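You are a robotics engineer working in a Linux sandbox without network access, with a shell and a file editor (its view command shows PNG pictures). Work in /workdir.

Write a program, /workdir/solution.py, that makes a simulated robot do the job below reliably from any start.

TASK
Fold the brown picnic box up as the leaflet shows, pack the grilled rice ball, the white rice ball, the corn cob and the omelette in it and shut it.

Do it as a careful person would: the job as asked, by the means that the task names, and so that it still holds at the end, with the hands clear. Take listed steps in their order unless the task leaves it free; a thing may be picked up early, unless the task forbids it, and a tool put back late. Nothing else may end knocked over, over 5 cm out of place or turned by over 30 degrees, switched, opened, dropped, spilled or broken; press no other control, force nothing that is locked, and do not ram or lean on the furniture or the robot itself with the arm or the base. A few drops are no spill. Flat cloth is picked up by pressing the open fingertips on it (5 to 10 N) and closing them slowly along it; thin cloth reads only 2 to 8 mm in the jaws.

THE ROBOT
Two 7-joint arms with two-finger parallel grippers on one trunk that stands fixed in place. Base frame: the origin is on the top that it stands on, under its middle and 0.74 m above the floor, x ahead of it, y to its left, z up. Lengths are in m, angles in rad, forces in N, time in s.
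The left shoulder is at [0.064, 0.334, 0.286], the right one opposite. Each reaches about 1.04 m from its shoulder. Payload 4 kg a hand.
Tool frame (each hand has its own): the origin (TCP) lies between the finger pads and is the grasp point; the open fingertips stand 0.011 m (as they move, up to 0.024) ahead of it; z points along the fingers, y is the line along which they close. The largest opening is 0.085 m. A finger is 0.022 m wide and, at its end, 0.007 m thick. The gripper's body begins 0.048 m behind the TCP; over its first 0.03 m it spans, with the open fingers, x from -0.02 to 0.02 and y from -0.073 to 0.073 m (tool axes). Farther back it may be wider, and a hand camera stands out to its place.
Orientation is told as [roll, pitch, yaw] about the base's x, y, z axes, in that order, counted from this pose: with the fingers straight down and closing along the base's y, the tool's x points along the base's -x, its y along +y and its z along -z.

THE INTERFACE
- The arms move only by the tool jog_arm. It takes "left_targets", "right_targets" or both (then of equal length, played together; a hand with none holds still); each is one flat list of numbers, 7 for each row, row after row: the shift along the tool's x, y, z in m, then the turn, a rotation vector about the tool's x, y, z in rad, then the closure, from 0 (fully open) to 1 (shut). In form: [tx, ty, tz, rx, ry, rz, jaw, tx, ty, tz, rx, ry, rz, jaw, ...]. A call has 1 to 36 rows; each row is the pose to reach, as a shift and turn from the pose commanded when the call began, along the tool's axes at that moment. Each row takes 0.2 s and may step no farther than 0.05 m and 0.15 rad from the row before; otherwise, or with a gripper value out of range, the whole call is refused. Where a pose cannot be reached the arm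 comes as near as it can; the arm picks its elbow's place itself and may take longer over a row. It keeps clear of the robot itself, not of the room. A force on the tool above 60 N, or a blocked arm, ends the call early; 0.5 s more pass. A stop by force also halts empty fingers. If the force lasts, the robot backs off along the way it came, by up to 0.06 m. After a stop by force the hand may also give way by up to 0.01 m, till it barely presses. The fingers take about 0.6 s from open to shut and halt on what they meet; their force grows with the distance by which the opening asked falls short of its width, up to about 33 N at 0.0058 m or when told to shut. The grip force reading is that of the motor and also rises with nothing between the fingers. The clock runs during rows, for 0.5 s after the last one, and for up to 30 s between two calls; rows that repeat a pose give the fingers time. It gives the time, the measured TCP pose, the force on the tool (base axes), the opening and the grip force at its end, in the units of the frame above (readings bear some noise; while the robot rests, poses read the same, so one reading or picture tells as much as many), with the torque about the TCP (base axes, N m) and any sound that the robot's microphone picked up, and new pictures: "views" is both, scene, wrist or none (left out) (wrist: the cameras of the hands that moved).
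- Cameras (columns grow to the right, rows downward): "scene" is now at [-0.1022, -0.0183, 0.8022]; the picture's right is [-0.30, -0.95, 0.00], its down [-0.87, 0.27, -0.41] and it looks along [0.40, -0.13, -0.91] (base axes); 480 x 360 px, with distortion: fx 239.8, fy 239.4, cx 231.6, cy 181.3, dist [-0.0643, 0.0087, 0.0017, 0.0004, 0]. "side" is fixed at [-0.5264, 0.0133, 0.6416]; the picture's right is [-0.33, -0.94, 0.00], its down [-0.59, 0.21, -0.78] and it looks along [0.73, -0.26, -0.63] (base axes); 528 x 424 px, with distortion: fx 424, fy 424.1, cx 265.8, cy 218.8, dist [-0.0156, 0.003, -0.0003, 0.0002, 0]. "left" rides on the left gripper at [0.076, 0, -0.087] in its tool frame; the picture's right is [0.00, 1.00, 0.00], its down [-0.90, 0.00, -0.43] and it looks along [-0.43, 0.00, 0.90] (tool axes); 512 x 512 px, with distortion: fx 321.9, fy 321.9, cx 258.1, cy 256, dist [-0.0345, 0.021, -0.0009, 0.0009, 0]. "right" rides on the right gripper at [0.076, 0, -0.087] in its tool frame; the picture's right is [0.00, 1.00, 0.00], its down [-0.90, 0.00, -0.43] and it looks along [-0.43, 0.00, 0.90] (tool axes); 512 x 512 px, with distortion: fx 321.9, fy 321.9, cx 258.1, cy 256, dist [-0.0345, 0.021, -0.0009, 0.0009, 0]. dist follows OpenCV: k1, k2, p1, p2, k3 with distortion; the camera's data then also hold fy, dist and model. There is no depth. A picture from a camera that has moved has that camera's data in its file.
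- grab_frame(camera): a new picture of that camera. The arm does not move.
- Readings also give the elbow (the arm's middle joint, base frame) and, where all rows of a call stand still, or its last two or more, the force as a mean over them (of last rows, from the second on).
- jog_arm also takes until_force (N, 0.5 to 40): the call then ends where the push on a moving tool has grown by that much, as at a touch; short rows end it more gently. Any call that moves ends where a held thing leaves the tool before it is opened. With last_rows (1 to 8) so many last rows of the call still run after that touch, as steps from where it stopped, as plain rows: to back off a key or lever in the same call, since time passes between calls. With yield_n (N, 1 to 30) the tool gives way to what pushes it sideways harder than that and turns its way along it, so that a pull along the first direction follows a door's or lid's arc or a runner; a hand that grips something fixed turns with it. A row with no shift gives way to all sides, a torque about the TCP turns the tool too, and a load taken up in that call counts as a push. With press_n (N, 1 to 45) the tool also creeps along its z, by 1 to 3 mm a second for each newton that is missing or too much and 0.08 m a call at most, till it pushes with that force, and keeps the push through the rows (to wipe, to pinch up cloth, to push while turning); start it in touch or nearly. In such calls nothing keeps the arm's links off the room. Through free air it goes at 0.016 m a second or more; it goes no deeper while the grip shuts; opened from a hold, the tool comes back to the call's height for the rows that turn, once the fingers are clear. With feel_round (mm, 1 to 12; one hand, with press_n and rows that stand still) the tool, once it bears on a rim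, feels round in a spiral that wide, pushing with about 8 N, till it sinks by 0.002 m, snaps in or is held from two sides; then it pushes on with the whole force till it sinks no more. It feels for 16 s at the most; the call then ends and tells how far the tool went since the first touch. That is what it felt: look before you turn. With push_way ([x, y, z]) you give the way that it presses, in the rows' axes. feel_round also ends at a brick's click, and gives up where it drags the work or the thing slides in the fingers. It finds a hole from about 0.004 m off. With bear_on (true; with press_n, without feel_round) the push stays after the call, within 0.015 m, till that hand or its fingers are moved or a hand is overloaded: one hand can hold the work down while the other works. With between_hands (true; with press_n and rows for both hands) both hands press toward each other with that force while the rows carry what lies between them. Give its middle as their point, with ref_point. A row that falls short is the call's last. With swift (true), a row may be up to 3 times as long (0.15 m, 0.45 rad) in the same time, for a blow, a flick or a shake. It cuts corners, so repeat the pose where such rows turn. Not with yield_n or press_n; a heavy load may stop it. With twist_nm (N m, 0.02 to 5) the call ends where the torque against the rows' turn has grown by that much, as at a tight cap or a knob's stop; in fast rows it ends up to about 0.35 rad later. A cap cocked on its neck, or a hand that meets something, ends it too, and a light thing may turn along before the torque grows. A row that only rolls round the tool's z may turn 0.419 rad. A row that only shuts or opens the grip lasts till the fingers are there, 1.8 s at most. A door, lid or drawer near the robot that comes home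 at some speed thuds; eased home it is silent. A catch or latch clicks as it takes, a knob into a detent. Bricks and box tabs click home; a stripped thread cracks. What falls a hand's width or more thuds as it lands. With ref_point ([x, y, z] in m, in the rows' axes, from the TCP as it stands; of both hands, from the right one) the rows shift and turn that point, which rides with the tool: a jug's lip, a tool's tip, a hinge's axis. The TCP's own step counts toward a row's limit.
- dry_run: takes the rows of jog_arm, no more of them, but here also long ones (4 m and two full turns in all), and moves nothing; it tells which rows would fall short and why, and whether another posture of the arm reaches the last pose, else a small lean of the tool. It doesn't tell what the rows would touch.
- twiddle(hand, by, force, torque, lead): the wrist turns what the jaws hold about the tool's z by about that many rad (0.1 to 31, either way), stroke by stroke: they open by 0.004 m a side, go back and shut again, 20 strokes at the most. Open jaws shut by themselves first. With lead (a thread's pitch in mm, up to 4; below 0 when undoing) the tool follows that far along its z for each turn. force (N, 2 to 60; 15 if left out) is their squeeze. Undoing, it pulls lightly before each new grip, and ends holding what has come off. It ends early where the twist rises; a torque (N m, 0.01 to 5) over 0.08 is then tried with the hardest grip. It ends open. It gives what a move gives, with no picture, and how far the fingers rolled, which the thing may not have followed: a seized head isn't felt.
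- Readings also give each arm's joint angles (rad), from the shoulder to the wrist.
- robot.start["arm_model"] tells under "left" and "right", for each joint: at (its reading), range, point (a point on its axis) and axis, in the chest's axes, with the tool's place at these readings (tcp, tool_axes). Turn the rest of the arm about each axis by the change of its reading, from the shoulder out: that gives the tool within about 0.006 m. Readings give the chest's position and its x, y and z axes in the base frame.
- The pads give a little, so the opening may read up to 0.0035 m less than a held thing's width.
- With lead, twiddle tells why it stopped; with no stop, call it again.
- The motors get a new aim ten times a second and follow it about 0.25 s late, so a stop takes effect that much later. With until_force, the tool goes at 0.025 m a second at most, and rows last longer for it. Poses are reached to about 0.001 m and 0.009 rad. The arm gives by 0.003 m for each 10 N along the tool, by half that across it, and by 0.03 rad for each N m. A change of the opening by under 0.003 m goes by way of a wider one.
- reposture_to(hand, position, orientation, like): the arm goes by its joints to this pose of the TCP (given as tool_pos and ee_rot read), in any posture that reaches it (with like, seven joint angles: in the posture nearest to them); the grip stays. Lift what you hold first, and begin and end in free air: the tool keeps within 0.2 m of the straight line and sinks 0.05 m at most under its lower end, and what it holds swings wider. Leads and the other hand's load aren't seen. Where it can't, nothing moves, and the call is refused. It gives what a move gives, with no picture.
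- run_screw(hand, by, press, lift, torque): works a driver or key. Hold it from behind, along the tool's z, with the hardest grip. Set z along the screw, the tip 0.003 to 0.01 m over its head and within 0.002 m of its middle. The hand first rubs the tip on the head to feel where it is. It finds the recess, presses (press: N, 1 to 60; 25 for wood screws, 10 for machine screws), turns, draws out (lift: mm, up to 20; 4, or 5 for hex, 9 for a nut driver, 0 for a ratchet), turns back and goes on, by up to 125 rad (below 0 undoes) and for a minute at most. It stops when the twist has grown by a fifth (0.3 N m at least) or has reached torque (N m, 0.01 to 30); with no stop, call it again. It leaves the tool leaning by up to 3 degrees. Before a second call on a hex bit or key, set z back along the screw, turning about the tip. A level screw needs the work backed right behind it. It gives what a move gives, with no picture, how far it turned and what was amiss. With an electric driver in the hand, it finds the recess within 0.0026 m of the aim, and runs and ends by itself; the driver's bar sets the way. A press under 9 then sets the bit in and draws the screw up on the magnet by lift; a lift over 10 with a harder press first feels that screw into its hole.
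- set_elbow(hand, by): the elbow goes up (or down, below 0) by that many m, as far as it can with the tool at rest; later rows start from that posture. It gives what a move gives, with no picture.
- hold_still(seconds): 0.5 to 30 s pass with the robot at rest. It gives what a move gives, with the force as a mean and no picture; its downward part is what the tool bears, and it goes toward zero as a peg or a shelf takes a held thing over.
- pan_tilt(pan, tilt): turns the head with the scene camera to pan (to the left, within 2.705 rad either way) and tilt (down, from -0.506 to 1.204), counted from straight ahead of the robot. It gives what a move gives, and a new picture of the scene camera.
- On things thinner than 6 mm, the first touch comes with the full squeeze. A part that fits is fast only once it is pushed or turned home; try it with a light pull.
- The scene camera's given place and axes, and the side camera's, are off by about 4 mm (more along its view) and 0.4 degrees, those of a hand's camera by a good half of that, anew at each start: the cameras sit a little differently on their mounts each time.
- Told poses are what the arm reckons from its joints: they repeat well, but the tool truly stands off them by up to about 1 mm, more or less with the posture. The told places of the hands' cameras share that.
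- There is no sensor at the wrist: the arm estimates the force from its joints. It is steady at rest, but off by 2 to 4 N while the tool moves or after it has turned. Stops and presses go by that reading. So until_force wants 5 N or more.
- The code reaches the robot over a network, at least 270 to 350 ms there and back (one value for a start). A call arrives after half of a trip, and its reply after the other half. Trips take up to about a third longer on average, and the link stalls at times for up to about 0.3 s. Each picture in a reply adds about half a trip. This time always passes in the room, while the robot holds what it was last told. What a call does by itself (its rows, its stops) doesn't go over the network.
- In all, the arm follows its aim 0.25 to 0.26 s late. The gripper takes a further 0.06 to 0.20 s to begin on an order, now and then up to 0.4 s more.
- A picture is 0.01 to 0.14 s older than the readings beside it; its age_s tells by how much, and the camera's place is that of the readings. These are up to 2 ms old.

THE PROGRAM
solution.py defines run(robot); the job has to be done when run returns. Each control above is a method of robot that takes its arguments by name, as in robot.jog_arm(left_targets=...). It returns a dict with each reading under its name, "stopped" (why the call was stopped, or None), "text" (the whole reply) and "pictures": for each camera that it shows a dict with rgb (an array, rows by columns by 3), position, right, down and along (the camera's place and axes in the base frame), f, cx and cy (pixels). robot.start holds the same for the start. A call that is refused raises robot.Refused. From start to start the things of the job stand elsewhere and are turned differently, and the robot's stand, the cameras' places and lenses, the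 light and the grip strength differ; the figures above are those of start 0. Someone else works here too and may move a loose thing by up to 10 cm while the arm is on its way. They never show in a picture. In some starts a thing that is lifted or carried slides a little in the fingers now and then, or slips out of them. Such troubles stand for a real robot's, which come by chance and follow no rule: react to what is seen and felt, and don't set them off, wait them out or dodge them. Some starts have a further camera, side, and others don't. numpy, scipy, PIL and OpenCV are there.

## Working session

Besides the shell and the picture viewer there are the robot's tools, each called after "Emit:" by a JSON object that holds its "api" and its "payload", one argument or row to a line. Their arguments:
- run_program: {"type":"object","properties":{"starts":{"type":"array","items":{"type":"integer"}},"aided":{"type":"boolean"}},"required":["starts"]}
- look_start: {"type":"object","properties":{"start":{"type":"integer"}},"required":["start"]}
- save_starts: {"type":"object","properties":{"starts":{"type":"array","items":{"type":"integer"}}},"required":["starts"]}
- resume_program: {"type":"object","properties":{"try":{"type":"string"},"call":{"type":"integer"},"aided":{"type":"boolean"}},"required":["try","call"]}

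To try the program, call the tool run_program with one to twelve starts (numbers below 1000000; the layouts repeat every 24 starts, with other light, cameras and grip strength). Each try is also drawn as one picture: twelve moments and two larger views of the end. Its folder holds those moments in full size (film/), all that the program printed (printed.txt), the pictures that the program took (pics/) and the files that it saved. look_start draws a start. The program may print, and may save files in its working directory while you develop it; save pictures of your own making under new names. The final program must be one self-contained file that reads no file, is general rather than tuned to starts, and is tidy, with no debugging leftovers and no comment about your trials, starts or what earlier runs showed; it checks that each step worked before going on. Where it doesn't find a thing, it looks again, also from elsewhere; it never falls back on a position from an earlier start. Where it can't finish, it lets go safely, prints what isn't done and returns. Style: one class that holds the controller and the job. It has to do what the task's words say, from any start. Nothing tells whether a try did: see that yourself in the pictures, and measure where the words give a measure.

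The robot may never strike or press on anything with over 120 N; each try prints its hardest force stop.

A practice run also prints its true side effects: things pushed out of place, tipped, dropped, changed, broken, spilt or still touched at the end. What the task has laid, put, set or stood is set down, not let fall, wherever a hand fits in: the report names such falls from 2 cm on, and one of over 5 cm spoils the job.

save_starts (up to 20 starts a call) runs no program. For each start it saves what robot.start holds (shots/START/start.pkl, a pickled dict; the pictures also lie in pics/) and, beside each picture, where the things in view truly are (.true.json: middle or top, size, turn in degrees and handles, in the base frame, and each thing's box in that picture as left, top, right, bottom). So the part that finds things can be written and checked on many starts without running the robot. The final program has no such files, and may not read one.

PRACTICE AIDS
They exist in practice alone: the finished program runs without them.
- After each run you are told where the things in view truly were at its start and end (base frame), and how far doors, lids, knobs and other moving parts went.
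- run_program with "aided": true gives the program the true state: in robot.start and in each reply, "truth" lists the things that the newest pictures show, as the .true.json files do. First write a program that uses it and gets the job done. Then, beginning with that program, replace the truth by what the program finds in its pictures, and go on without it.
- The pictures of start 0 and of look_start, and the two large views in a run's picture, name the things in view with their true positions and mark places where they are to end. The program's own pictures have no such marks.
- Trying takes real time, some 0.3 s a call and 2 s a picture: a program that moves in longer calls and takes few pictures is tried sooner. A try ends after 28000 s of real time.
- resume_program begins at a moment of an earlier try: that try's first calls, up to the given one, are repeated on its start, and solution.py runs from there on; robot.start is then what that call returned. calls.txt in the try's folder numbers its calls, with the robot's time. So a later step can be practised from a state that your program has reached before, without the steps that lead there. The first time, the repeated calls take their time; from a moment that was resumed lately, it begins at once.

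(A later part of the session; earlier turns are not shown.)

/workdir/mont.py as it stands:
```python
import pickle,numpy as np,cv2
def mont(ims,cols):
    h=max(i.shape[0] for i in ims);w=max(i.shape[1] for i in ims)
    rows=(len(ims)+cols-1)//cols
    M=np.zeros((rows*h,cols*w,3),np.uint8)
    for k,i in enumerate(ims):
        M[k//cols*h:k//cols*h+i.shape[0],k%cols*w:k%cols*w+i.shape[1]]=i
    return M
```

View /workdir/v/m0.png

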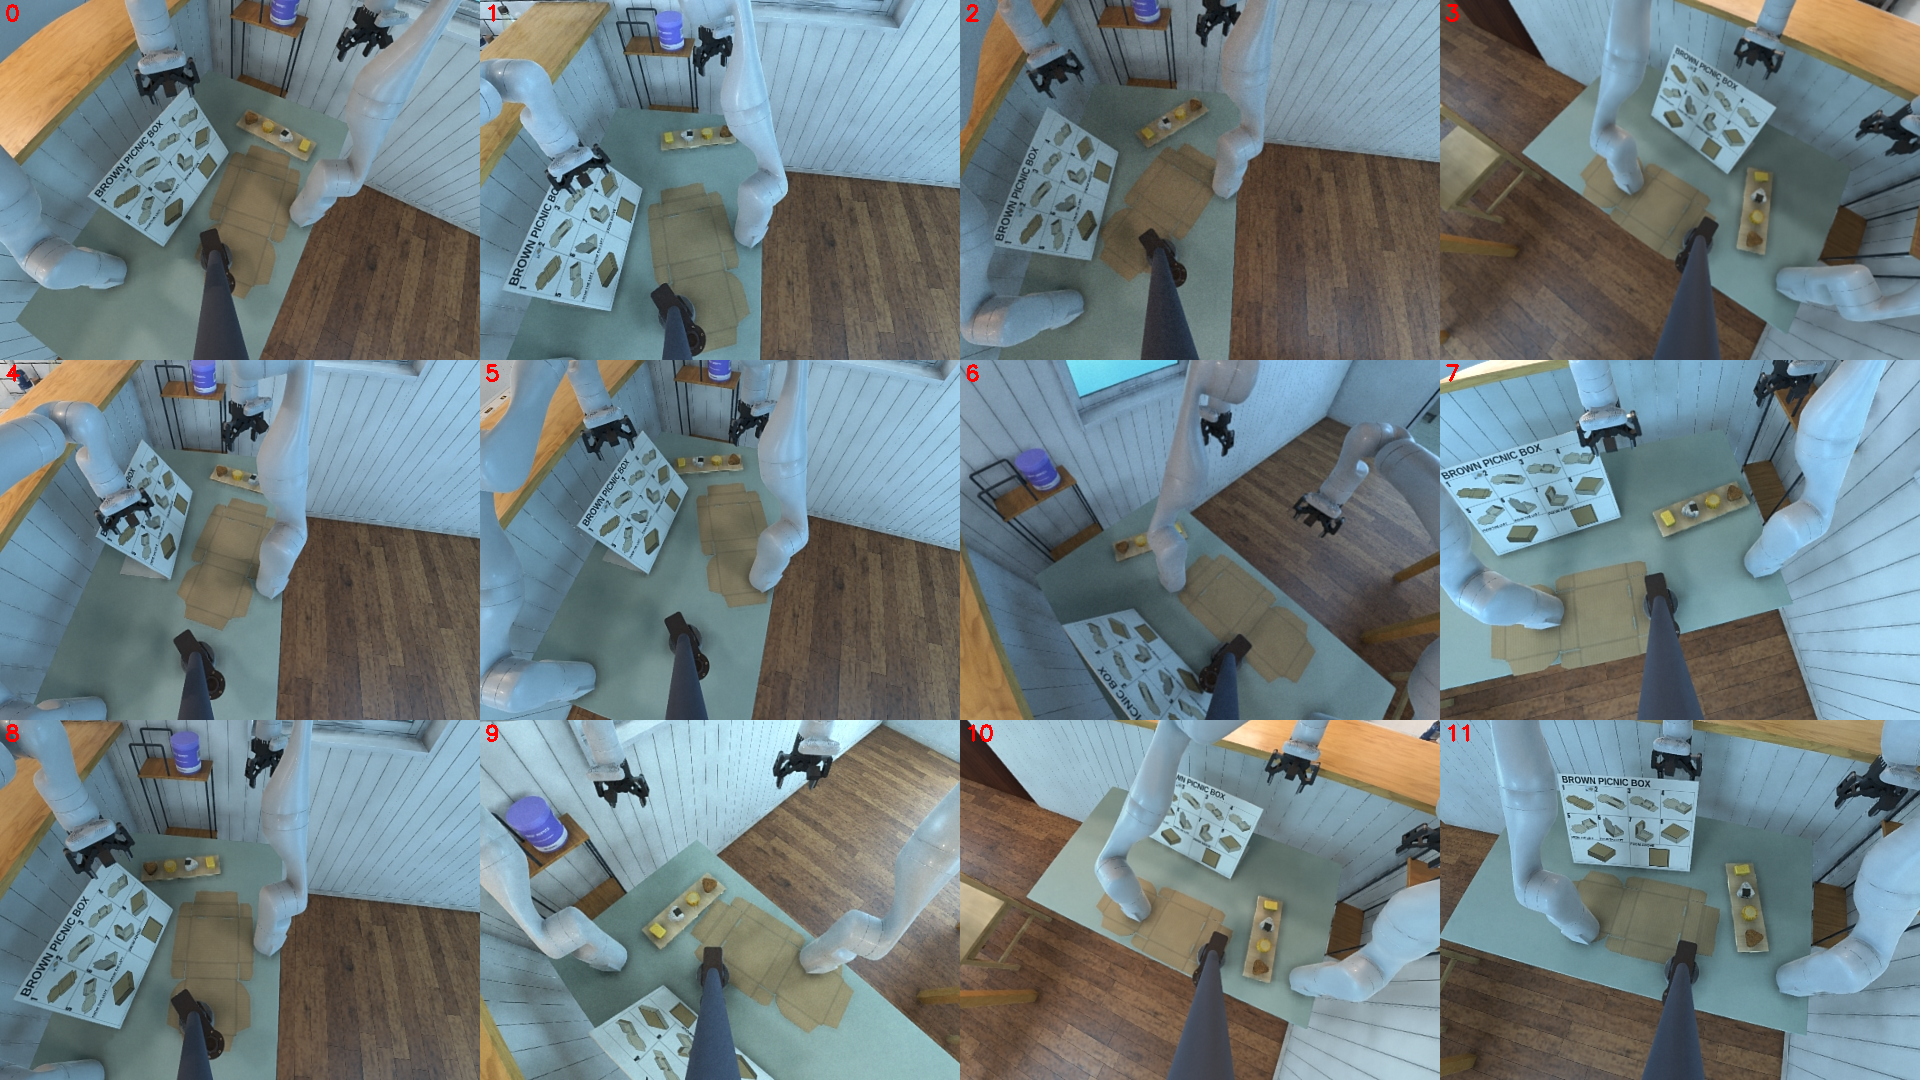

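View /workdir/v/m1.png

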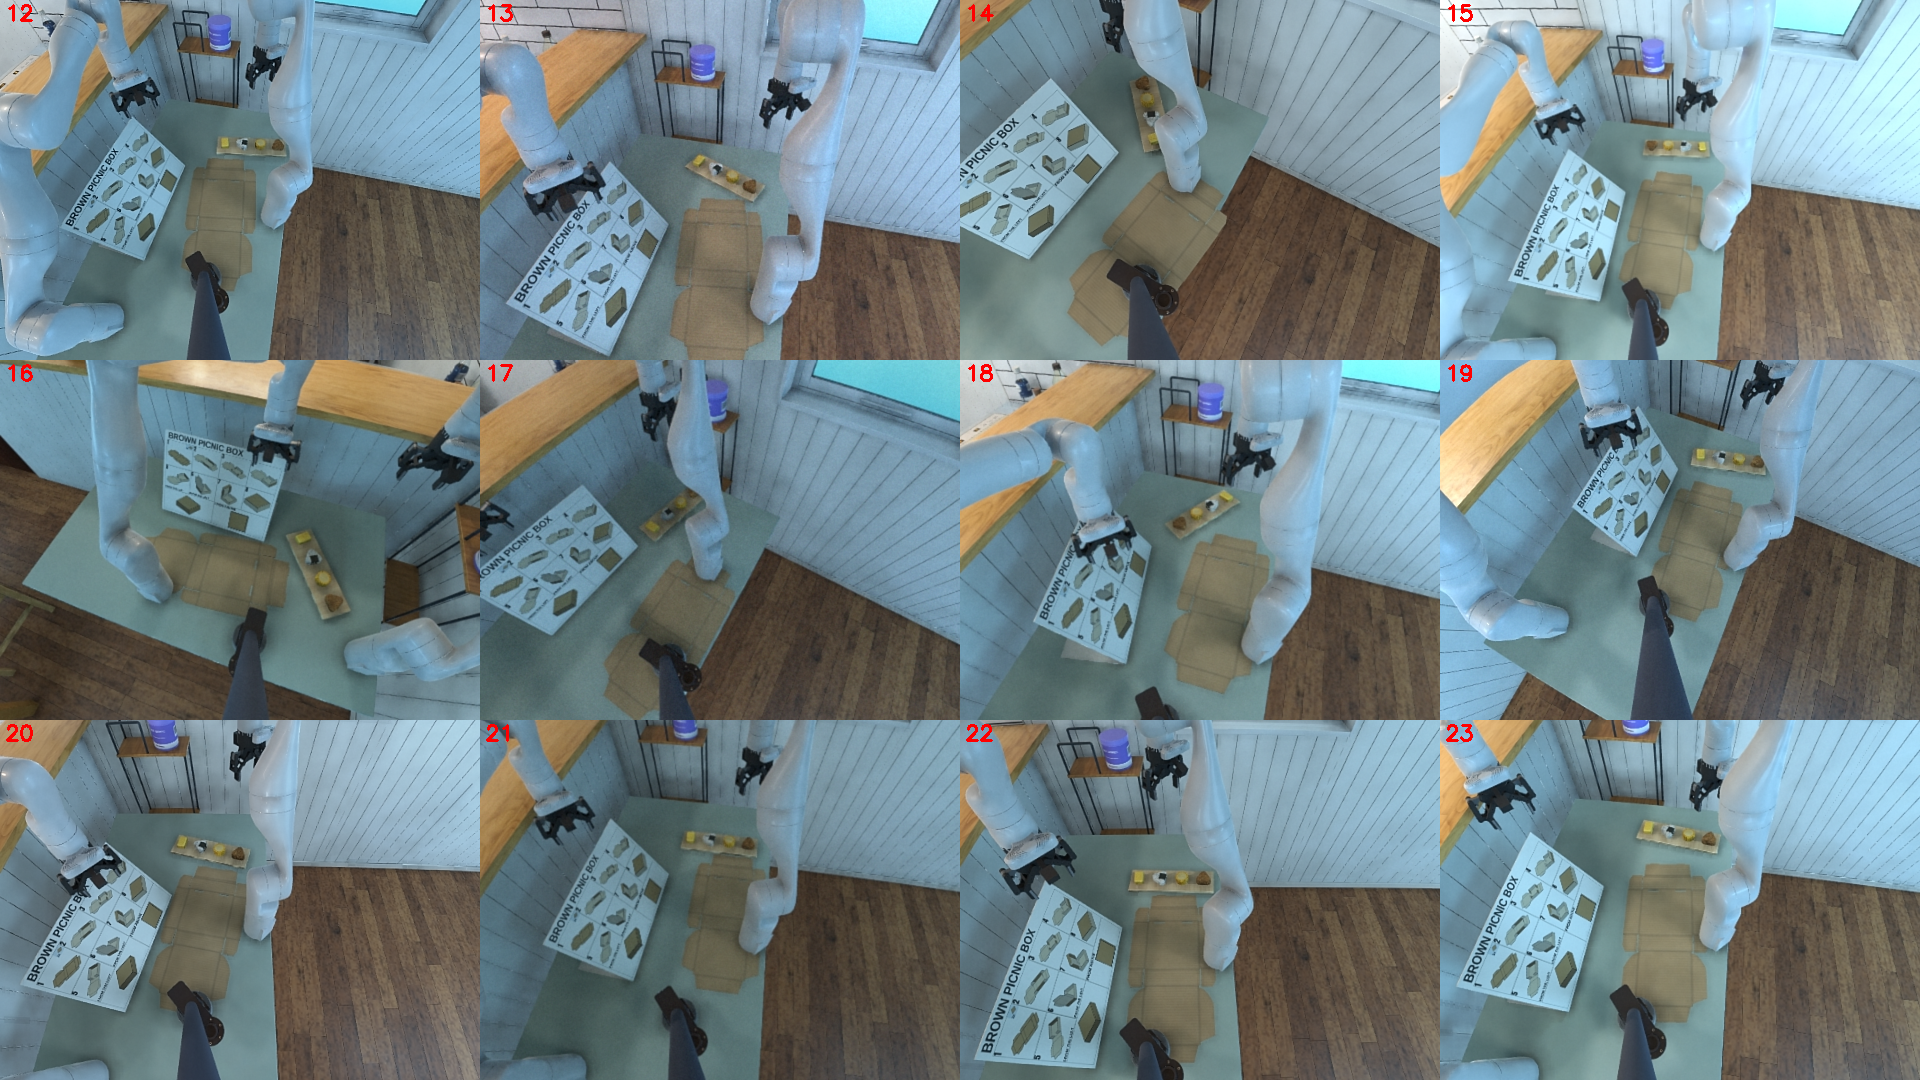

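```bash
cd /workdir && cat > tr.py <<'E'
import json,glob,pickle,numpy as np
def truth(i):
    T={}
    for f in glob.glob(f'/workdir/shots/{i}/pics/*.true.json'):
        for t in json.load(open(f))['things']: T[t['name']]=t
    return T
def start(i): return pickle.load(open(f'/workdir/shots/{i}/start.pkl','rb'))
E
python3 -c "
from tr import *
names=set()
for i in range(40):
    T=truth(i); names|=set(T)
    b=T['brown picnic box']; ins=T.get('brown picnic box inside',{})
    a=np.radians(b['yaw']);R=np.array([[np.cos(a),np.sin(a)],[-np.sin(a),np.cos(a)]]);c=np.array(b['centre'][:2])
    f=lambda p:np.round(R@(np.array(p[:2])-c),3)
    print(i,b['centre'],b['yaw'],b['size'],ins.get('size'),'robot',f([0,0]),'L',f([.06,.33]),'R',f([.06,-.33]),*[ (n[:4],f(T[n]['centre']).tolist(),(T[n]['yaw']-b['yaw']+180)%360-180) for n in ['leaflet','pale serving board'] if n in T], 'side' in start(i)['pictures'])
print(names)
for i in [5,13,18,4]:
    T=truth(i)
    b=T['brown picnic box']
    a=np.radians(b['yaw']);R=np.array([[np.cos(a),np.sin(a)],[-np.sin(a),np.cos(a)]]);c=np.array(b['centre'][:2])
    f=lambda p:np.round(R@(np.array(p[:2])-c),3)
    print(i)
    for n,t in T.items():
        if 'pivot' in t: print(n,'c',f(t['centre']),'piv',f(t['pivot']),t['pivot'][2],'ax',np.round(R@t['axis'][:2],2),[f(h) for h in t.get('handles',[])],t['shut_open'],t['now'])
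        else: print({k:v for k,v in t.items() if k!='box'})
"
```

```text
0 [0.175, -0.199, 0.002] 53.0 [0.173, 0.173, 0.003] [0.146, 0.136] robot [0.054 0.26 ] L [0.353 0.41 ] R [-0.174  0.013] ('leaf', [0.286, 0.059], -101.0) ('pale', [0.001, -0.274], 77.0) True
1 [0.177, -0.175, 0.002] 64.0 [0.173, 0.173, 0.003] [0.146, 0.136] robot [0.08  0.236] L [0.403 0.327] R [-0.191  0.037] ('leaf', [0.301, -0.043], -107.0) ('pale', [-0.106, -0.42], -95.0) True
2 [0.167, -0.169, 0.002] 18.0 [0.173, 0.173, 0.003] [0.146, 0.136] robot [-0.107  0.212] L [0.052 0.508] R [-0.152 -0.12 ] ('leaf', [0.268, 0.222], -62.0) ('pale', [0.182, -0.255], -19.0) True
3 [0.035, 0.18, 0.002] 0.0 [0.173, 0.173, 0.003] [0.146, 0.136] robot [-0.035 -0.18 ] L [0.025 0.15 ] R [ 0.025 -0.51 ] ('leaf', [0.384, 0.047], -99.0) ('pale', [0.191, -0.299], -71.0) True
4 [0.281, -0.35, 0.002] 35.0 [0.173, 0.173, 0.003] [0.146, 0.136] robot [-0.029  0.448] L [0.209 0.684] R [-0.17   0.143] ('leaf', [0.306, 0.052], -77.0) ('pale', [0.052, -0.309], 87.0) True
5 [0.32, -0.366, 0.002] 67.0 [0.173, 0.173, 0.003] [0.146, 0.136] robot [0.212 0.438] L [0.539 0.511] R [-0.068  0.253] ('leaf', [0.337, -0.035], -114.0) ('pale', [0.064, -0.323], -92.0) True
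6 [0.162, 0.138, 0.002] -177.0 [0.173, 0.173, 0.003] [0.146, 0.136] robot [0.169 0.129] L [ 0.092 -0.197] R [0.126 0.462] True
7 [0.021, 0.165, 0.002] -2.0 [0.173, 0.173, 0.003] [0.146, 0.136] robot [-0.015 -0.166] L [0.033 0.166] R [ 0.056 -0.493] ('leaf', [0.367, 0.132], -83.0) ('pale', [0.276, -0.362], 11.0) True
8 [0.183, -0.192, 0.002] 51.0 [0.173, 0.173, 0.003] [0.146, 0.136] robot [0.034 0.263] L [0.328 0.424] R [-0.185  0.009] ('leaf', [0.304, 0.069], -105.0) ('pale', [0.153, -0.303], 98.0) True
9 [0.1, -0.126, 0.002] 145.0 [0.173, 0.173, 0.003] [0.146, 0.136] robot [ 0.154 -0.046] L [ 0.294 -0.351] R [-0.084  0.19 ] ('pale', [0.018, -0.262], -99.0) True
10 [0.053, 0.155, 0.002] -2.0 [0.173, 0.173, 0.003] [0.146, 0.136] robot [-0.048 -0.157] L [0.001 0.175] R [ 0.024 -0.484] ('leaf', [0.399, 0.101], -96.0) True
11 [0.149, 0.112, 0.002] 1.0 [0.173, 0.173, 0.003] [0.146, 0.136] robot [-0.151 -0.109] L [-0.085  0.22 ] R [-0.097 -0.44 ] ('leaf', [0.265, 0.154], -82.0) ('pale', [0.115, -0.276], -75.0) True
12 [0.233, -0.206, 0.002] 54.0 [0.173, 0.173, 0.003] [0.146, 0.136] robot [0.03 0.31] L [0.332 0.455] R [-0.202  0.067] ('leaf', [0.314, 0.04], -101.0) ('pale', [-0.115, -0.269], -90.0) True
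13 [0.288, -0.327, 0.002] 54.0 [0.173, 0.173, 0.003] [0.146, 0.136] robot [0.095 0.425] L [0.398 0.571] R [-0.136  0.183] ('leaf', [0.32, 0.115], -102.0) ('pale', [-0.002, -0.309], -122.0) True
14 [0.028, -0.163, 0.002] -8.0 [0.173, 0.173, 0.003] [0.146, 0.136] robot [-0.05   0.158] L [-0.037  0.493] R [ 0.055 -0.161] ('leaf', [0.368, 0.11], -86.0) ('pale', [0.308, -0.294], 52.0) True
15 [0.244, -0.25, 0.002] 47.0 [0.173, 0.173, 0.003] [0.146, 0.136] robot [0.016 0.349] L [0.299 0.53 ] R [-0.184  0.08 ] ('leaf', [0.275, 0.152], -87.0) ('pale', [0.011, -0.344], 96.0) True
16 [0.19, 0.123, 0.002] 6.0 [0.173, 0.173, 0.003] [0.146, 0.136] robot [-0.202 -0.102] L [-0.108  0.219] R [-0.177 -0.437] ('leaf', [0.267, 0.104], -98.0) ('pale', [0.069, -0.287], -62.0) True
17 [0.054, -0.159, 0.002] 0.0 [0.173, 0.173, 0.003] [0.146, 0.136] robot [-0.054  0.159] L [0.006 0.489] R [ 0.006 -0.171] ('leaf', [0.409, 0.088], -96.0) ('pale', [0.261, -0.326], -11.0) True
18 [0.29, -0.365, 0.002] 47.0 [0.173, 0.173, 0.003] [0.146, 0.136] robot [0.069 0.461] L [0.351 0.642] R [-0.131  0.192] ('leaf', [0.348, 0.156], -79.0) ('pale', [0.148, -0.287], 145.0) True
19 [0.216, -0.261, 0.002] 53.0 [0.173, 0.173, 0.003] [0.146, 0.136] robot [0.078 0.33 ] L [0.378 0.48 ] R [-0.149  0.083] ('leaf', [0.275, -0.027], -95.0) ('pale', [-0.034, -0.336], -82.0) True
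20 [0.227, -0.24, 0.002] 36.0 [0.173, 0.173, 0.003] [0.146, 0.136] robot [-0.043  0.328] L [0.2   0.559] R [-0.188  0.025] ('leaf', [0.252, 0.161], -93.0) ('pale', [0.045, -0.275], -95.0) True
21 [0.241, -0.371, 0.002] 46.0 [0.173, 0.173, 0.003] [0.146, 0.136] robot [0.099 0.431] L [0.379 0.617] R [-0.096  0.159] ('leaf', [0.351, 0.135], -93.0) ('pale', [0.063, -0.252], -91.0) True
22 [0.191, -0.254, 0.002] 46.0 [0.173, 0.173, 0.003] [0.146, 0.136] robot [0.05  0.314] L [0.329 0.5  ] R [-0.146  0.041] ('leaf', [0.281, 0.142], -93.0) ('pale', [0.009, -0.258], -93.0) True
23 [0.22, -0.26, 0.002] 52.0 [0.173, 0.173, 0.003] [0.146, 0.136] robot [0.069 0.333] L [0.366 0.489] R [-0.154  0.083] ('leaf', [0.342, 0.107], -96.0) ('pale', [-0.039, -0.326], -104.0) True
24 [0.175, -0.199, 0.002] 53.0 [0.173, 0.173, 0.003] [0.146, 0.136] robot [0.054 0.26 ] L [0.353 0.41 ] R [-0.174  0.013] ('leaf', [0.286, 0.059], -101.0) ('pale', [0.001, -0.274], 77.0) True
25 [0.177, -0.175, 0.002] 64.0 [0.173, 0.173, 0.003] [0.146, 0.136] robot [0.08  0.236] L [0.403 0.327] R [-0.191  0.037] ('leaf', [0.301, -0.043], -107.0) ('pale', [-0.106, -0.42], -95.0) True
26 [0.167, -0.169, 0.002] 18.0 [0.173, 0.173, 0.003] [0.146, 0.136] robot [-0.107  0.212] L [0.052 0.508] R [-0.152 -0.12 ] ('leaf', [0.268, 0.222], -62.0) ('pale', [0.182, -0.255], -19.0) True
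27 [0.035, 0.18, 0.002] 0.0 [0.173, 0.173, 0.003] [0.146, 0.136] robot [-0.035 -0.18 ] L [0.025 0.15 ] R [ 0.025 -0.51 ] ('leaf', [0.384, 0.046], -99.0) ('pale', [0.191, -0.299], -71.0) True
28 [0.281, -0.35, 0.002] 35.0 [0.173, 0.173, 0.003] [0.146, 0.136] robot [-0.029  0.448] L [0.209 0.684] R [-0.17   0.143] ('leaf', [0.306, 0.052], -77.0) ('pale', [0.052, -0.309], 87.0) True
29 [0.32, -0.366, 0.002] 67.0 [0.173, 0.173, 0.003] [0.146, 0.136] robot [0.212 0.438] L [0.539 0.511] R [-0.068  0.253] ('leaf', [0.337, -0.035], -114.0) True
30 [0.162, 0.138, 0.002] -177.0 [0.173, 0.173, 0.003] [0.146, 0.136] robot [0.169 0.129] L [ 0.092 -0.197] R [0.126 0.462] ('pale', [0.038, -0.407], 66.0) True
31 [0.021, 0.165, 0.002] -2.0 [0.173, 0.173, 0.003] [0.146, 0.136] robot [-0.015 -0.166] L [0.033 0.166] R [ 0.056 -0.493] ('leaf', [0.367, 0.132], -83.0) ('pale', [0.276, -0.362], 11.0) True
32 [0.183, -0.192, 0.002] 51.0 [0.173, 0.173, 0.003] [0.146, 0.136] robot [0.034 0.263] L [0.328 0.424] R [-0.185  0.009] ('leaf', [0.304, 0.069], -105.0) ('pale', [0.153, -0.303], 98.0) True
33 [0.1, -0.126, 0.002] 145.0 [0.173, 0.173, 0.003] [0.146, 0.136] robot [ 0.154 -0.046] L [ 0.294 -0.351] R [-0.084  0.19 ] ('pale', [0.018, -0.262], -99.0) True
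34 [0.053, 0.155, 0.002] -2.0 [0.173, 0.173, 0.003] [0.146, 0.136] robot [-0.048 -0.157] L [0.001 0.175] R [ 0.024 -0.484] ('leaf', [0.399, 0.102], -96.0) ('pale', [0.111, -0.306], -80.0) True
35 [0.149, 0.112, 0.002] 1.0 [0.173, 0.173, 0.003] [0.146, 0.136] robot [-0.151 -0.109] L [-0.085  0.22 ] R [-0.097 -0.44 ] ('leaf', [0.265, 0.154], -82.0) ('pale', [0.115, -0.276], -75.0) True
36 [0.233, -0.206, 0.002] 54.0 [0.173, 0.173, 0.003] [0.146, 0.136] robot [0.03 0.31] L [0.332 0.455] R [-0.202  0.067] ('leaf', [0.314, 0.04], -101.0) ('pale', [-0.115, -0.269], -90.0) True
37 [0.288, -0.327, 0.002] 54.0 [0.173, 0.173, 0.003] [0.146, 0.136] robot [0.095 0.425] L [0.398 0.571] R [-0.136  0.183] ('leaf', [0.32, 0.115], -102.0) ('pale', [-0.002, -0.309], -122.0) True
38 [0.028, -0.163, 0.002] -8.0 [0.173, 0.173, 0.003] [0.146, 0.136] robot [-0.05   0.158] L [-0.037  0.493] R [ 0.055 -0.161] ('leaf', [0.368, 0.11], -86.0) ('pale', [0.308, -0.294], 52.0) True
39 [0.244, -0.25, 0.002] 47.0 [0.173, 0.173, 0.003] [0.146, 0.136] robot [0.016 0.349] L [0.299 0.53 ] R [-0.184  0.08 ] ('leaf', [0.275, 0.152], -87.0) ('pale', [0.011, -0.344], 96.0) True
{'pale serving board', 'brown picnic box left front ear', 'grilled rice ball', 'brown picnic box right back ear', 'leaflet', 'brown picnic box left lid wing', 'brown picnic box inner wall', 'brown picnic box left side', 'corn cob', 'brown picnic box lid flap', 'brown picnic box right front ear', 'purple wipes tub', 'brown picnic box right side', 'brown picnic box wall top', 'lid', 'brown picnic box inside', 'brown picnic box front wall', 'omelette', 'brown picnic box back wall', 'brown picnic box', 'brown picnic box lid', 'brown picnic box left back ear', 'white rice ball', 'brown picnic box right lid wing'}
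5
{'name': 'brown picnic box', 'centre': [0.32, -0.366, 0.002], 'size': [0.173, 0.173, 0.003], 'yaw': 67.0, 'tilt': 0, 'foot_top_z': [0.0, 0.003]}
{'name': 'grilled rice ball', 'centre': [0.591, -0.538, 0.025], 'size': [0.055, 0.05, 0.026], 'yaw': 5.0, 'tilt': 0, 'foot_top_z': [0.012, 0.038]}
{'name': 'brown picnic box inside', 'top': [0.318, -0.365, 0.003], 'size': [0.146, 0.136], 'yaw': 67.0}
{'name': 'white rice ball', 'centre': [0.662, -0.392, 0.025], 'size': [0.055, 0.05, 0.026], 'yaw': -33.0, 'tilt': 0, 'foot_top_z': [0.012, 0.039]}
{'name': 'corn cob', 'centre': [0.626, -0.469, 0.026], 'size': [0.047, 0.047, 0.027], 'yaw': -25.0, 'tilt': 0, 'foot_top_z': [0.012, 0.039]}
{'name': 'omelette', 'centre': [0.693, -0.322, 0.023], 'size': [0.052, 0.034, 0.022], 'yaw': -19.0, 'tilt': 0, 'foot_top_z': [0.012, 0.034]}
{'name': 'leaflet', 'centre': [0.484, -0.069, 0.133], 'size': [0.42, 0.193, 0.265], 'yaw': -47.0, 'tilt': 0, 'foot_top_z': [0.0, 0.265]}
brown picnic box inner wall c [ 0.001 -0.169] piv [ 0.    -0.144] 0.002 ax [-1. -0.] [array([ 0.001, -0.186])] [90.0, 0.0] -0.0
brown picnic box wall top c [ 0.001 -0.141] piv [ 0.001 -0.138] 0.002 ax [-1. -0.] [] [90.0, 0.0] -0.0
brown picnic box left front ear c [-0.112 -0.113] piv [-0.112 -0.084] 0.002 ax [-1. -0.] [array([-0.101, -0.135])] [90.0, 0.0] -0.0
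brown picnic box front wall c [ 0.001 -0.112] piv [ 0.    -0.086] 0.002 ax [-1. -0.] [] [90.0, 0.0] -0.0
{'name': 'pale serving board', 'centre': [0.642, -0.433, 0.006], 'size': [0.1, 0.32, 0.012], 'yaw': -25.0, 'tilt': 0, 'foot_top_z': [0.0, 0.012]}
brown picnic box left side c [-0.112  0.   ] piv [-0.087  0.   ] 0.002 ax [-0.  1.] [] [90.0, 0.0] 0.0
brown picnic box right front ear c [ 0.113 -0.112] piv [ 0.113 -0.082] 0.002 ax [-1. -0.] [array([ 0.108, -0.134])] [90.0, 0.0] -0.0
brown picnic box right side c [0.113 0.001] piv [0.087 0.001] 0.002 ax [ 0. -1.] [] [90.0, 0.0] 0.0
brown picnic box left back ear c [-0.113  0.112] piv [-0.114  0.083] 0.002 ax [1. 0.] [array([-0.102,  0.134])] [90.0, 0.0] 0.0
13
{'name': 'brown picnic box', 'centre': [0.288, -0.327, 0.002], 'size': [0.173, 0.173, 0.003], 'yaw': 54.0, 'tilt': 0, 'foot_top_z': [0.0, 0.003]}
{'name': 'grilled rice ball', 'centre': [0.429, -0.551, 0.025], 'size': [0.055, 0.05, 0.026], 'yaw': -38.0, 'tilt': 0, 'foot_top_z': [0.012, 0.038]}
{'name': 'brown picnic box inside', 'top': [0.286, -0.326, 0.003], 'size': [0.146, 0.136], 'yaw': 54.0}
{'name': 'white rice ball', 'centre': [0.58, -0.493, 0.025], 'size': [0.055, 0.05, 0.026], 'yaw': -76.0, 'tilt': 0, 'foot_top_z': [0.012, 0.039]}
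{'name': 'corn cob', 'centre': [0.501, -0.524, 0.026], 'size': [0.047, 0.047, 0.027], 'yaw': -68.0, 'tilt': 0, 'foot_top_z': [0.012, 0.039]}
{'name': 'omelette', 'centre': [0.651, -0.464, 0.023], 'size': [0.052, 0.034, 0.022], 'yaw': -62.0, 'tilt': 0, 'foot_top_z': [0.012, 0.034]}
{'name': 'leaflet', 'centre': [0.383, 0.0, 0.133], 'size': [0.42, 0.193, 0.265], 'yaw': -48.0, 'tilt': 0, 'foot_top_z': [0.0, 0.265]}
{'name': 'pale serving board', 'centre': [0.537, -0.51, 0.006], 'size': [0.1, 0.32, 0.012], 'yaw': -68.0, 'tilt': 0, 'foot_top_z': [0.0, 0.012]}
brown picnic box left front ear c [-0.112 -0.113] piv [-0.114 -0.083] 0.002 ax [-1.  0.] [array([-0.102, -0.135])] [90.0, 0.0] -0.0
brown picnic box inner wall c [-0.   -0.17] piv [-0.001 -0.144] 0.002 ax [-1.  0.] [array([-0.   , -0.187])] [90.0, 0.0] -0.0
brown picnic box wall top c [-0.001 -0.142] piv [-0.001 -0.138] 0.002 ax [-1.  0.] [] [90.0, 0.0] -0.0
brown picnic box front wall c [-0.001 -0.112] piv [-0.    -0.087] 0.002 ax [-1.  0.] [] [90.0, 0.0] -0.0
brown picnic box right back ear c [0.112 0.111] piv [0.113 0.083] 0.002 ax [ 1. -0.] [array([0.107, 0.133])] [90.0, 0.0] 0.0
brown picnic box right lid wing c [0.102 0.222] piv [0.082 0.219] 0.002 ax [-0. -1.] [array([0.117, 0.234])] [90.0, 0.0] 0.0
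brown picnic box right side c [ 0.112 -0.   ] piv [ 0.086 -0.001] 0.002 ax [-0. -1.] [] [90.0, 0.0] 0.0
brown picnic box left side c [-0.112 -0.   ] piv [-0.087  0.   ] 0.002 ax [0. 1.] [] [90.0, 0.0] 0.0
18
{'name': 'brown picnic box', 'centre': [0.29, -0.365, 0.002], 'size': [0.173, 0.173, 0.003], 'yaw': 47.0, 'tilt': 0, 'foot_top_z': [0.0, 0.003]}
{'name': 'grilled rice ball', 'centre': [0.578, -0.338, 0.025], 'size': [0.055, 0.05, 0.026], 'yaw': -138.0, 'tilt': 0, 'foot_top_z': [0.012, 0.038]}
{'name': 'brown picnic box inside', 'top': [0.288, -0.364, 0.003], 'size': [0.146, 0.136], 'yaw': 47.0}
{'name': 'white rice ball', 'centre': [0.61, -0.497, 0.025], 'size': [0.055, 0.05, 0.026], 'yaw': -176.0, 'tilt': 0, 'foot_top_z': [0.012, 0.039]}
{'name': 'corn cob', 'centre': [0.592, -0.414, 0.026], 'size': [0.047, 0.047, 0.027], 'yaw': -168.0, 'tilt': 0, 'foot_top_z': [0.012, 0.039]}
{'name': 'omelette', 'centre': [0.626, -0.572, 0.023], 'size': [0.052, 0.034, 0.022], 'yaw': -162.0, 'tilt': 0, 'foot_top_z': [0.012, 0.034]}
{'name': 'leaflet', 'centre': [0.413, -0.004, 0.133], 'size': [0.42, 0.193, 0.265], 'yaw': -32.0, 'tilt': 0, 'foot_top_z': [0.0, 0.265]}
brown picnic box inner wall c [-0.001 -0.169] piv [-0.001 -0.144] 0.002 ax [-1. -0.] [array([-0.001, -0.187])] [90.0, 0.0] -0.0
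brown picnic box wall top c [-0.001 -0.141] piv [-0.001 -0.137] 0.002 ax [-1. -0.] [] [90.0, 0.0] -0.0
brown picnic box front wall c [-0.    -0.112] piv [-0.    -0.086] 0.002 ax [-1. -0.] [] [90.0, 0.0] -0.0
brown picnic box right back ear c [0.112 0.111] piv [0.113 0.083] 0.002 ax [1. 0.] [array([0.108, 0.133])] [90.0, 0.0] 0.0
brown picnic box right lid wing c [0.102 0.222] piv [0.083 0.219] 0.002 ax [ 0. -1.] [array([0.118, 0.234])] [90.0, 0.0] 0.0
brown picnic box right front ear c [ 0.111 -0.112] piv [ 0.112 -0.084] 0.002 ax [-1. -0.] [array([ 0.107, -0.135])] [90.0, 0.0] -0.0
brown picnic box left front ear c [-0.113 -0.112] piv [-0.113 -0.082] 0.002 ax [-1. -0.] [array([-0.102, -0.135])] [90.0, 0.0] -0.0
brown picnic box right side c [0.112 0.   ] piv [ 0.086 -0.   ] 0.002 ax [ 0. -1.] [] [90.0, 0.0] 0.0
{'name': 'pale serving board', 'centre': [0.601, -0.452, 0.006], 'size': [0.1, 0.32, 0.012], 'yaw': -168.0, 'tilt': 0, 'foot_top_z': [0.0, 0.012]}
4
{'name': 'brown picnic box', 'centre': [0.281, -0.35, 0.002], 'size': [0.173, 0.173, 0.003], 'yaw': 35.0, 'tilt': 0, 'foot_top_z': [0.0, 0.003]}
{'name': 'grilled rice ball', 'centre': [0.601, -0.513, 0.025], 'size': [0.055, 0.05, 0.026], 'yaw': 152.0, 'tilt': 0, 'foot_top_z': [0.012, 0.038]}
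{'name': 'brown picnic box inside', 'top': [0.28, -0.349, 0.003], 'size': [0.146, 0.136], 'yaw': 35.0}
{'name': 'white rice ball', 'centre': [0.462, -0.597, 0.025], 'size': [0.055, 0.05, 0.026], 'yaw': 114.0, 'tilt': 0, 'foot_top_z': [0.012, 0.039]}
{'name': 'corn cob', 'centre': [0.534, -0.552, 0.026], 'size': [0.047, 0.047, 0.027], 'yaw': 122.0, 'tilt': 0, 'foot_top_z': [0.012, 0.039]}
{'name': 'omelette', 'centre': [0.397, -0.639, 0.023], 'size': [0.052, 0.034, 0.022], 'yaw': 128.0, 'tilt': 0, 'foot_top_z': [0.012, 0.034]}
{'name': 'leaflet', 'centre': [0.502, -0.132, 0.133], 'size': [0.42, 0.193, 0.265], 'yaw': -42.0, 'tilt': 0, 'foot_top_z': [0.0, 0.265]}
brown picnic box right lid wing c [0.102 0.223] piv [0.083 0.219] 0.002 ax [-0. -1.] [array([0.117, 0.234])] [90.0, 0.0] 0.0
brown picnic box right back ear c [0.112 0.111] piv [0.113 0.082] 0.002 ax [ 1. -0.] [array([0.108, 0.133])] [90.0, 0.0] 0.0
brown picnic box inner wall c [-0.    -0.169] piv [-0.001 -0.145] 0.002 ax [-1.  0.] [array([-0.001, -0.188])] [90.0, 0.0] -0.0
brown picnic box wall top c [-0.    -0.141] piv [-0.    -0.138] 0.002 ax [-1.  0.] [] [90.0, 0.0] -0.0
brown picnic box front wall c [-0.    -0.112] piv [-0.001 -0.086] 0.002 ax [-1.  0.] [] [90.0, 0.0] -0.0
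brown picnic box right front ear c [ 0.111 -0.113] piv [ 0.112 -0.084] 0.002 ax [-1.  0.] [array([ 0.107, -0.136])] [90.0, 0.0] -0.0
{'name': 'pale serving board', 'centre': [0.501, -0.573, 0.006], 'size': [0.1, 0.32, 0.012], 'yaw': 122.0, 'tilt': 0, 'foot_top_z': [0.0, 0.012]}
brown picnic box right side c [ 0.112 -0.   ] piv [ 0.086 -0.001] 0.002 ax [-0. -1.] [] [90.0, 0.0] 0.0
brown picnic box left front ear c [-0.113 -0.113] piv [-0.113 -0.083] 0.002 ax [-1.  0.] [array([-0.102, -0.135])] [90.0, 0.0] -0.0
```

```bash
cd /workdir && cat > solution.py <<'E'
import numpy as np, cv2, pickle
from scipy.spatial.transform import Rotation as Ro
D=np.diag([-1.,1,-1])
def rpy(R): return Ro.from_matrix(R@D).as_euler('xyz').tolist()
def run(robot):
    print(robot.start.keys(), [a for a in dir(robot) if not a.startswith('_')])
    for t in robot.start['truth']: print(t)
    CAM=np.array([0.076,0,-0.087]); s,c=0.4304,0.9026
    C=np.array([[0,1,0],[-c,0,-s],[-s,0,c]]).T
    pics=[]
    def look(h,pos,along,right):
        along=np.array(along,float);along/=np.linalg.norm(along);right=np.array(right,float);right-=along*(right@along);right/=np.linalg.norm(right)
        R=np.array([right,np.cross(along,right),along]).T@C.T
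        p=np.array(pos)-R@CAM
        try:
            r=robot.reposture_to(hand=h,position=p.tolist(),orientation=rpy(R))
            print(r['text'])
            r=robot.grab_frame(camera=h)
            pics.append(r)
        except robot.Refused as e: print('REF',e)
    a=np.radians(-47);u=np.array([np.cos(a),np.sin(a),0]);n0=np.array([np.sin(a),-np.cos(a),0]);z=np.array([0,0,1.])
    n=n0*.89+z*.45;up=-n0*.45+z*.89
    c0=np.array([0.484,-0.069,0.133])+n0*0.02
    al=-(n0*.7+z*.7)
    look('right',np.array([0.32,-0.366,0.45]),-z,u)
    look('right',c0-al*0.34,al,u)
    for x,y in [(-.11,-0.0),(0,-0.0),(.11,-0.0),(.11,-0.07),(0,-0.07),(-.11,-0.07)]:
        look('right',c0+u*x+up*y-al*0.19,al,u)
    look('right',np.array([0.32,-0.366,0.3]),-z,u)
    look('right',np.array([0.32,-0.366,0.22])+u*.12+n0*.05,-z,u)
    look('right',np.array([0.32,-0.366,0.22])-u*.12+n0*.0,-z,u)
    pickle.dump(pics,open('pics.pkl','wb'))
E
```

```text
(no output)
```

Emit:
{"api": "run_program", "payload": {
  "starts": [5],
  "aided": true
}}

```text
start 5: the program ran to its end; ended at 32 s after 16 calls; force stops 0; side effects: none; picture: runs/003_start5/film.png
truly, at the start (base frame, m): brown picnic box middle [0.32, -0.366, 0.002], turned 67.0 degrees; grilled rice ball middle [0.591, -0.538, 0.025], turned 5.0 degrees; brown picnic box inside top [0.318, -0.365, 0.003], turned 67.0 degrees; white rice ball middle [0.662, -0.392, 0.025], turned -33.0 degrees; corn cob middle [0.626, -0.469, 0.026], turned -25.0 degrees; omelette middle [0.693, -0.322, 0.023], turned -19.0 degrees; leaflet middle [0.484, -0.069, 0.133], turned -47.0 degrees; brown picnic box inner wall middle [0.476, -0.431, 0.002], turned to -0.0 degrees (shut 90.0, open 0.0); brown picnic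 box wall top middle [0.45, -0.42, 0.002], turned to -0.0 degrees (shut 90.0, open 0.0); brown picnic box left front ear middle [0.38, -0.513, 0.002], turned to -0.0 degrees (shut 90.0, open 0.0); brown picnic box front wall middle [0.423, -0.409, 0.002], turned to -0.0 degrees (shut 90.0, open 0.0); pale serving board middle [0.642, -0.433, 0.006], turned -25.0 degrees; brown picnic box left side middle [0.276, -0.469, 0.002], turned to 0.0 degrees (shut 90.0, open 0.0); brown picnic box right front ear middle [0.467, -0.306, 0.002], turned to -0.0 degrees (shut 90.0, open 0.0); brown picnic box right side middle [0.363, -0.262, 0.002], turned to 0.0 degrees (shut 90.0, open 0.0); brown picnic box left back ear middle [0.173, -0.426, 0.002], turned to 0.0 degrees (shut 90.0, open 0.0)
truly, at the end (base frame, m): brown picnic box middle [0.32, -0.366, 0.002], turned 67.0 degrees; grilled rice ball middle [0.591, -0.538, 0.025], turned 5.0 degrees; brown picnic box inside top [0.318, -0.365, 0.003], turned 67.0 degrees; white rice ball middle [0.662, -0.392, 0.025], turned -33.0 degrees; corn cob middle [0.626, -0.469, 0.026], turned -25.0 degrees; omelette middle [0.693, -0.322, 0.023], turned -19.0 degrees; brown picnic box left front ear middle [0.38, -0.513, 0.002], turned to -0.0 degrees (shut 90.0, open 0.0); brown picnic box left side middle [0.276, -0.469, 0.002], turned to 0.0 degrees (shut 90.0, open 0.0); brown picnic box front wall middle [0.423, -0.409, 0.002], turned to -0.0 degrees (shut 90.0, open 0.0); brown picnic box wall top middle [0.45, -0.42, 0.002], turned to -0.0 degrees (shut 90.0, open 0.0); brown picnic box inner wall middle [0.476, -0.431, 0.002], turned to -0.0 degrees (shut 90.0, open 0.0); brown picnic box left back ear middle [0.173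, -0.426, 0.002], turned to 0.0 degrees (shut 90.0, open 0.0); leaflet middle [0.484, -0.069, 0.133], turned -47.0 degrees; brown picnic box back wall middle [0.216, -0.323, 0.002], turned to -0.0 degrees (shut 90.0, open 0.0); brown picnic box right front ear middle [0.467, -0.306, 0.002], turned to -0.0 degrees (shut 90.0, open 0.0); brown picnic box right side middle [0.363, -0.262, 0.002], turned to 0.0 degrees (shut 90.0, open 0.0)
truly, parts that move: brown picnic box inner wall turns from 90 (shut) to 0 (open) degrees: -0 at the start, -0 to -0 on the way, -0 at the end; brown picnic box wall top turns from 90 (shut) to 0 (open) degrees: -0 at the start, -0 to -0 on the way, -0 at the end; brown picnic box left front ear turns from 90 (shut) to 0 (open) degrees: -0 at the start, -0 to -0 on the way, -0 at the end; brown picnic box front wall turns from 90 (shut) to 0 (open) degrees: -0 at the start, -0 to -0 on the way, -0 at the end; brown picnic box left side turns from 90 (shut) to 0 (open) degrees: 0 at the start, 0 to 0 on the way, 0 at the end; brown picnic box right front ear turns from 90 (shut) to 0 (open) degrees: -0 at the start, -0 to -0 on the way, -0 at the end; brown picnic box right side turns from 90 (shut) to 0 (open) degrees: 0 at the start, 0 to 0 on the way, 0 at the end; brown picnic box left back ear turns from 90 (shut) to 0 (open) degrees: 0 at the start, 0 to 0 on the way, 0 at the end
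19]
chest position: [-0.0004, -0.0, 0.2856]
chest axes: [[1.0, 0.0, 0.0], [0.0, 1.0, 0.0], [0.0, 0.0, 1.0]]
head pan, tilt: [-0.513, 1.08]
clock: 21.2
left_tool_pos: [0.5394, -0.0645, 0.318]
left_ee_rot: [0.0, -0.002, -0.002]
left_ft_force: [0.0, -0.2, 0.5]
left_moment: [-0.07, -0.08, -0.05]
left_gripper_width: 0.0853
left_grip_force: 0.0
left_joint angles: [0.682, 0.834, -0.016, 0.548, 0.012, 1.758, 2.452]
left_elbow: [0.305, 0.1379, 0.5691]
right_tool_pos: [0.4665, -0.2373, 0.1029]
right_ee_rot: [-0.004, 1.231, -2.393]
right_ft_force: [6.4, 0.4, 0.9]
right_moment: [0.48, 0.35, 1.12]
right_gripper_width: 0.0853
right_grip_force: 0.1
right_joint angles: [-1.372, 2.018, -1.443, 2.531, -0.658, -0.735, 2.583]
right_elbow: [0.1241, -0.707, 0.1091]
chest position: [-0.0004, -0.0, 0.2856]
chest axes: [[1.0, 0.0, 0.0], [0.0, 1.0, 0.0], [0.0, 0.0, 1.0]]
head pan, tilt: [-0.513, 1.08]
REF it found no way there; nothing moved
REF it found no way there; nothing moved
clock: 28.6
left_tool_pos: [0.5393, -0.0644, 0.3179]
left_ee_rot: [0.0, -0.002, -0.002]
left_ft_force: [1.1, 0.1, -1.5]
left_moment: [-0.1, 0.09, -0.07]
left_gripper_width: 0.0853
left_grip_force: 0.0
left_joint angles: [0.682, 0.834, -0.016, 0.548, 0.012, 1.759, 2.452]
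left_elbow: [0.305, 0.1379, 0.5691]
right_tool_pos: [0.2974, -0.3876, 0.1883]
right_ee_rot: [0.0, 0.448, -2.389]
right_ft_force: [6.4, 2.1, 1.4]
right_moment: [0.25, 0.98, 0.31]
right_gripper_width: 0.0853
right_grip_force: 0.0
right_joint angles: [-1.513, 0.023, -0.688, 2.419, -0.618, 0.81, 2.035]
right_elbow: [0.0541, -0.336, 0.7072]
chest position: [-0.0004, -0.0, 0.2856]
chest axes: [[1.0, 0.0, 0.0], [0.0, 1.0, 0.0], [0.0, 0.0, 1.0]]
head pan, tilt: [-0.513, 1.08]
clock: 31.4
left_tool_pos: [0.5394, -0.0645, 0.3181]
left_ee_rot: [0.0, -0.002, -0.002]
left_ft_force: [1.7, 0.4, 0.5]
left_moment: [-0.11, 0.18, -0.05]
left_gripper_width: 0.0853
left_grip_force: 0.0
left_joint angles: [0.682, 0.834, -0.016, 0.548, 0.012, 1.758, 2.452]
left_elbow: [0.305, 0.1379, 0.5691]
right_tool_pos: [0.3428, -0.5093, 0.1083]
right_ee_rot: [-0.002, 0.447, -2.389]
right_ft_force: [3.8, 2.4, 3.3]
right_moment: [0.09, 0.75, 0.32]
right_gripper_width: 0.0853
right_grip_force: 0.1
right_joint angles: [-1.281, 0.487, -0.405, 2.199, -0.478, 0.59, 2.08]
right_elbow: [0.11, -0.518, 0.6589]
chest position: [-0.0004, -0.0, 0.2856]
chest axes: [[1.0, 0.0, 0.0], [0.0, 1.0, 0.0], [0.0, 0.0, 1.0]]
head pan, tilt: [-0.513, 1.08]
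REF it found no way there; nothing moved
```

```bash
cd /workdir && ls -R runs/003_start5; cat runs/003_start5/calls.txt | cut -c1-200; head -3 runs/003_start5/printed.txt; python3 -c "
from mont import *
import glob
fs=sorted(glob.glob('runs/003_start5/pics/*right.png'))[1:]
cv2.imwrite('v/a.png',mont([cv2.imread(f) for f in fs],3))
"
```

```text
runs/003_start5:
calls.txt
film
film.png
pics
pics.pkl
printed.txt
solution.py

runs/003_start5/film:
00_0s.png
01_0s.png
02_8s.png
03_8s.png
04_8s.png
05_18s.png
06_18s.png
07_29s.png
08_29s.png
09_29s.png
10_32s.png
11_32s.png

runs/003_start5/pics:
000_left.json
000_left.png
000_right.json
000_right.png
000_scene.json
000_scene.png
000_side.json
000_side.png
003_right.json
003_right.png
009_right.json
009_right.png
011_right.json
011_right.png
016_right.json
016_right.png
018_right.json
018_right.png
1 8.2 s reposture_to
2 8.5 s grab_frame
3 17.8 s reposture_to
4 18.2 s grab_frame
5 21.2 s reposture_to
6 21.6 s grab_frame
7 28.6 s reposture_to
8 29.0 s grab_frame
9 31.4 s reposture_to
10 31.8 s grab_frame
dict_keys(['stopped', 'text', 'clock', 'left_tool_pos', 'left_ee_rot', 'left_ft_force', 'left_moment', 'left_gripper_width', 'left_grip_force', 'left_joint angles', 'left_elbow', 'right_tool_pos', 'right_ee_rot', 'right_ft_force', 'right_moment', 'right_gripper_width', 'right_grip_force', 'right_joint angles', 'right_elbow', 'chest position', 'chest axes', 'head pan, tilt', 'truth', 'pictures', 'arm_model']) ['Refused', 'start']
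{'name': 'brown picnic box', 'centre': [0.32, -0.366, 0.002], 'size': [0.173, 0.173, 0.003], 'yaw': 67.0, 'tilt': 0, 'foot_top_z': [0.0, 0.003]}
{'name': 'grilled rice ball', 'centre': [0.591, -0.538, 0.025], 'size': [0.055, 0.05, 0.026], 'yaw': 5.0, 'tilt': 0, 'foot_top_z': [0.012, 0.038]}
```

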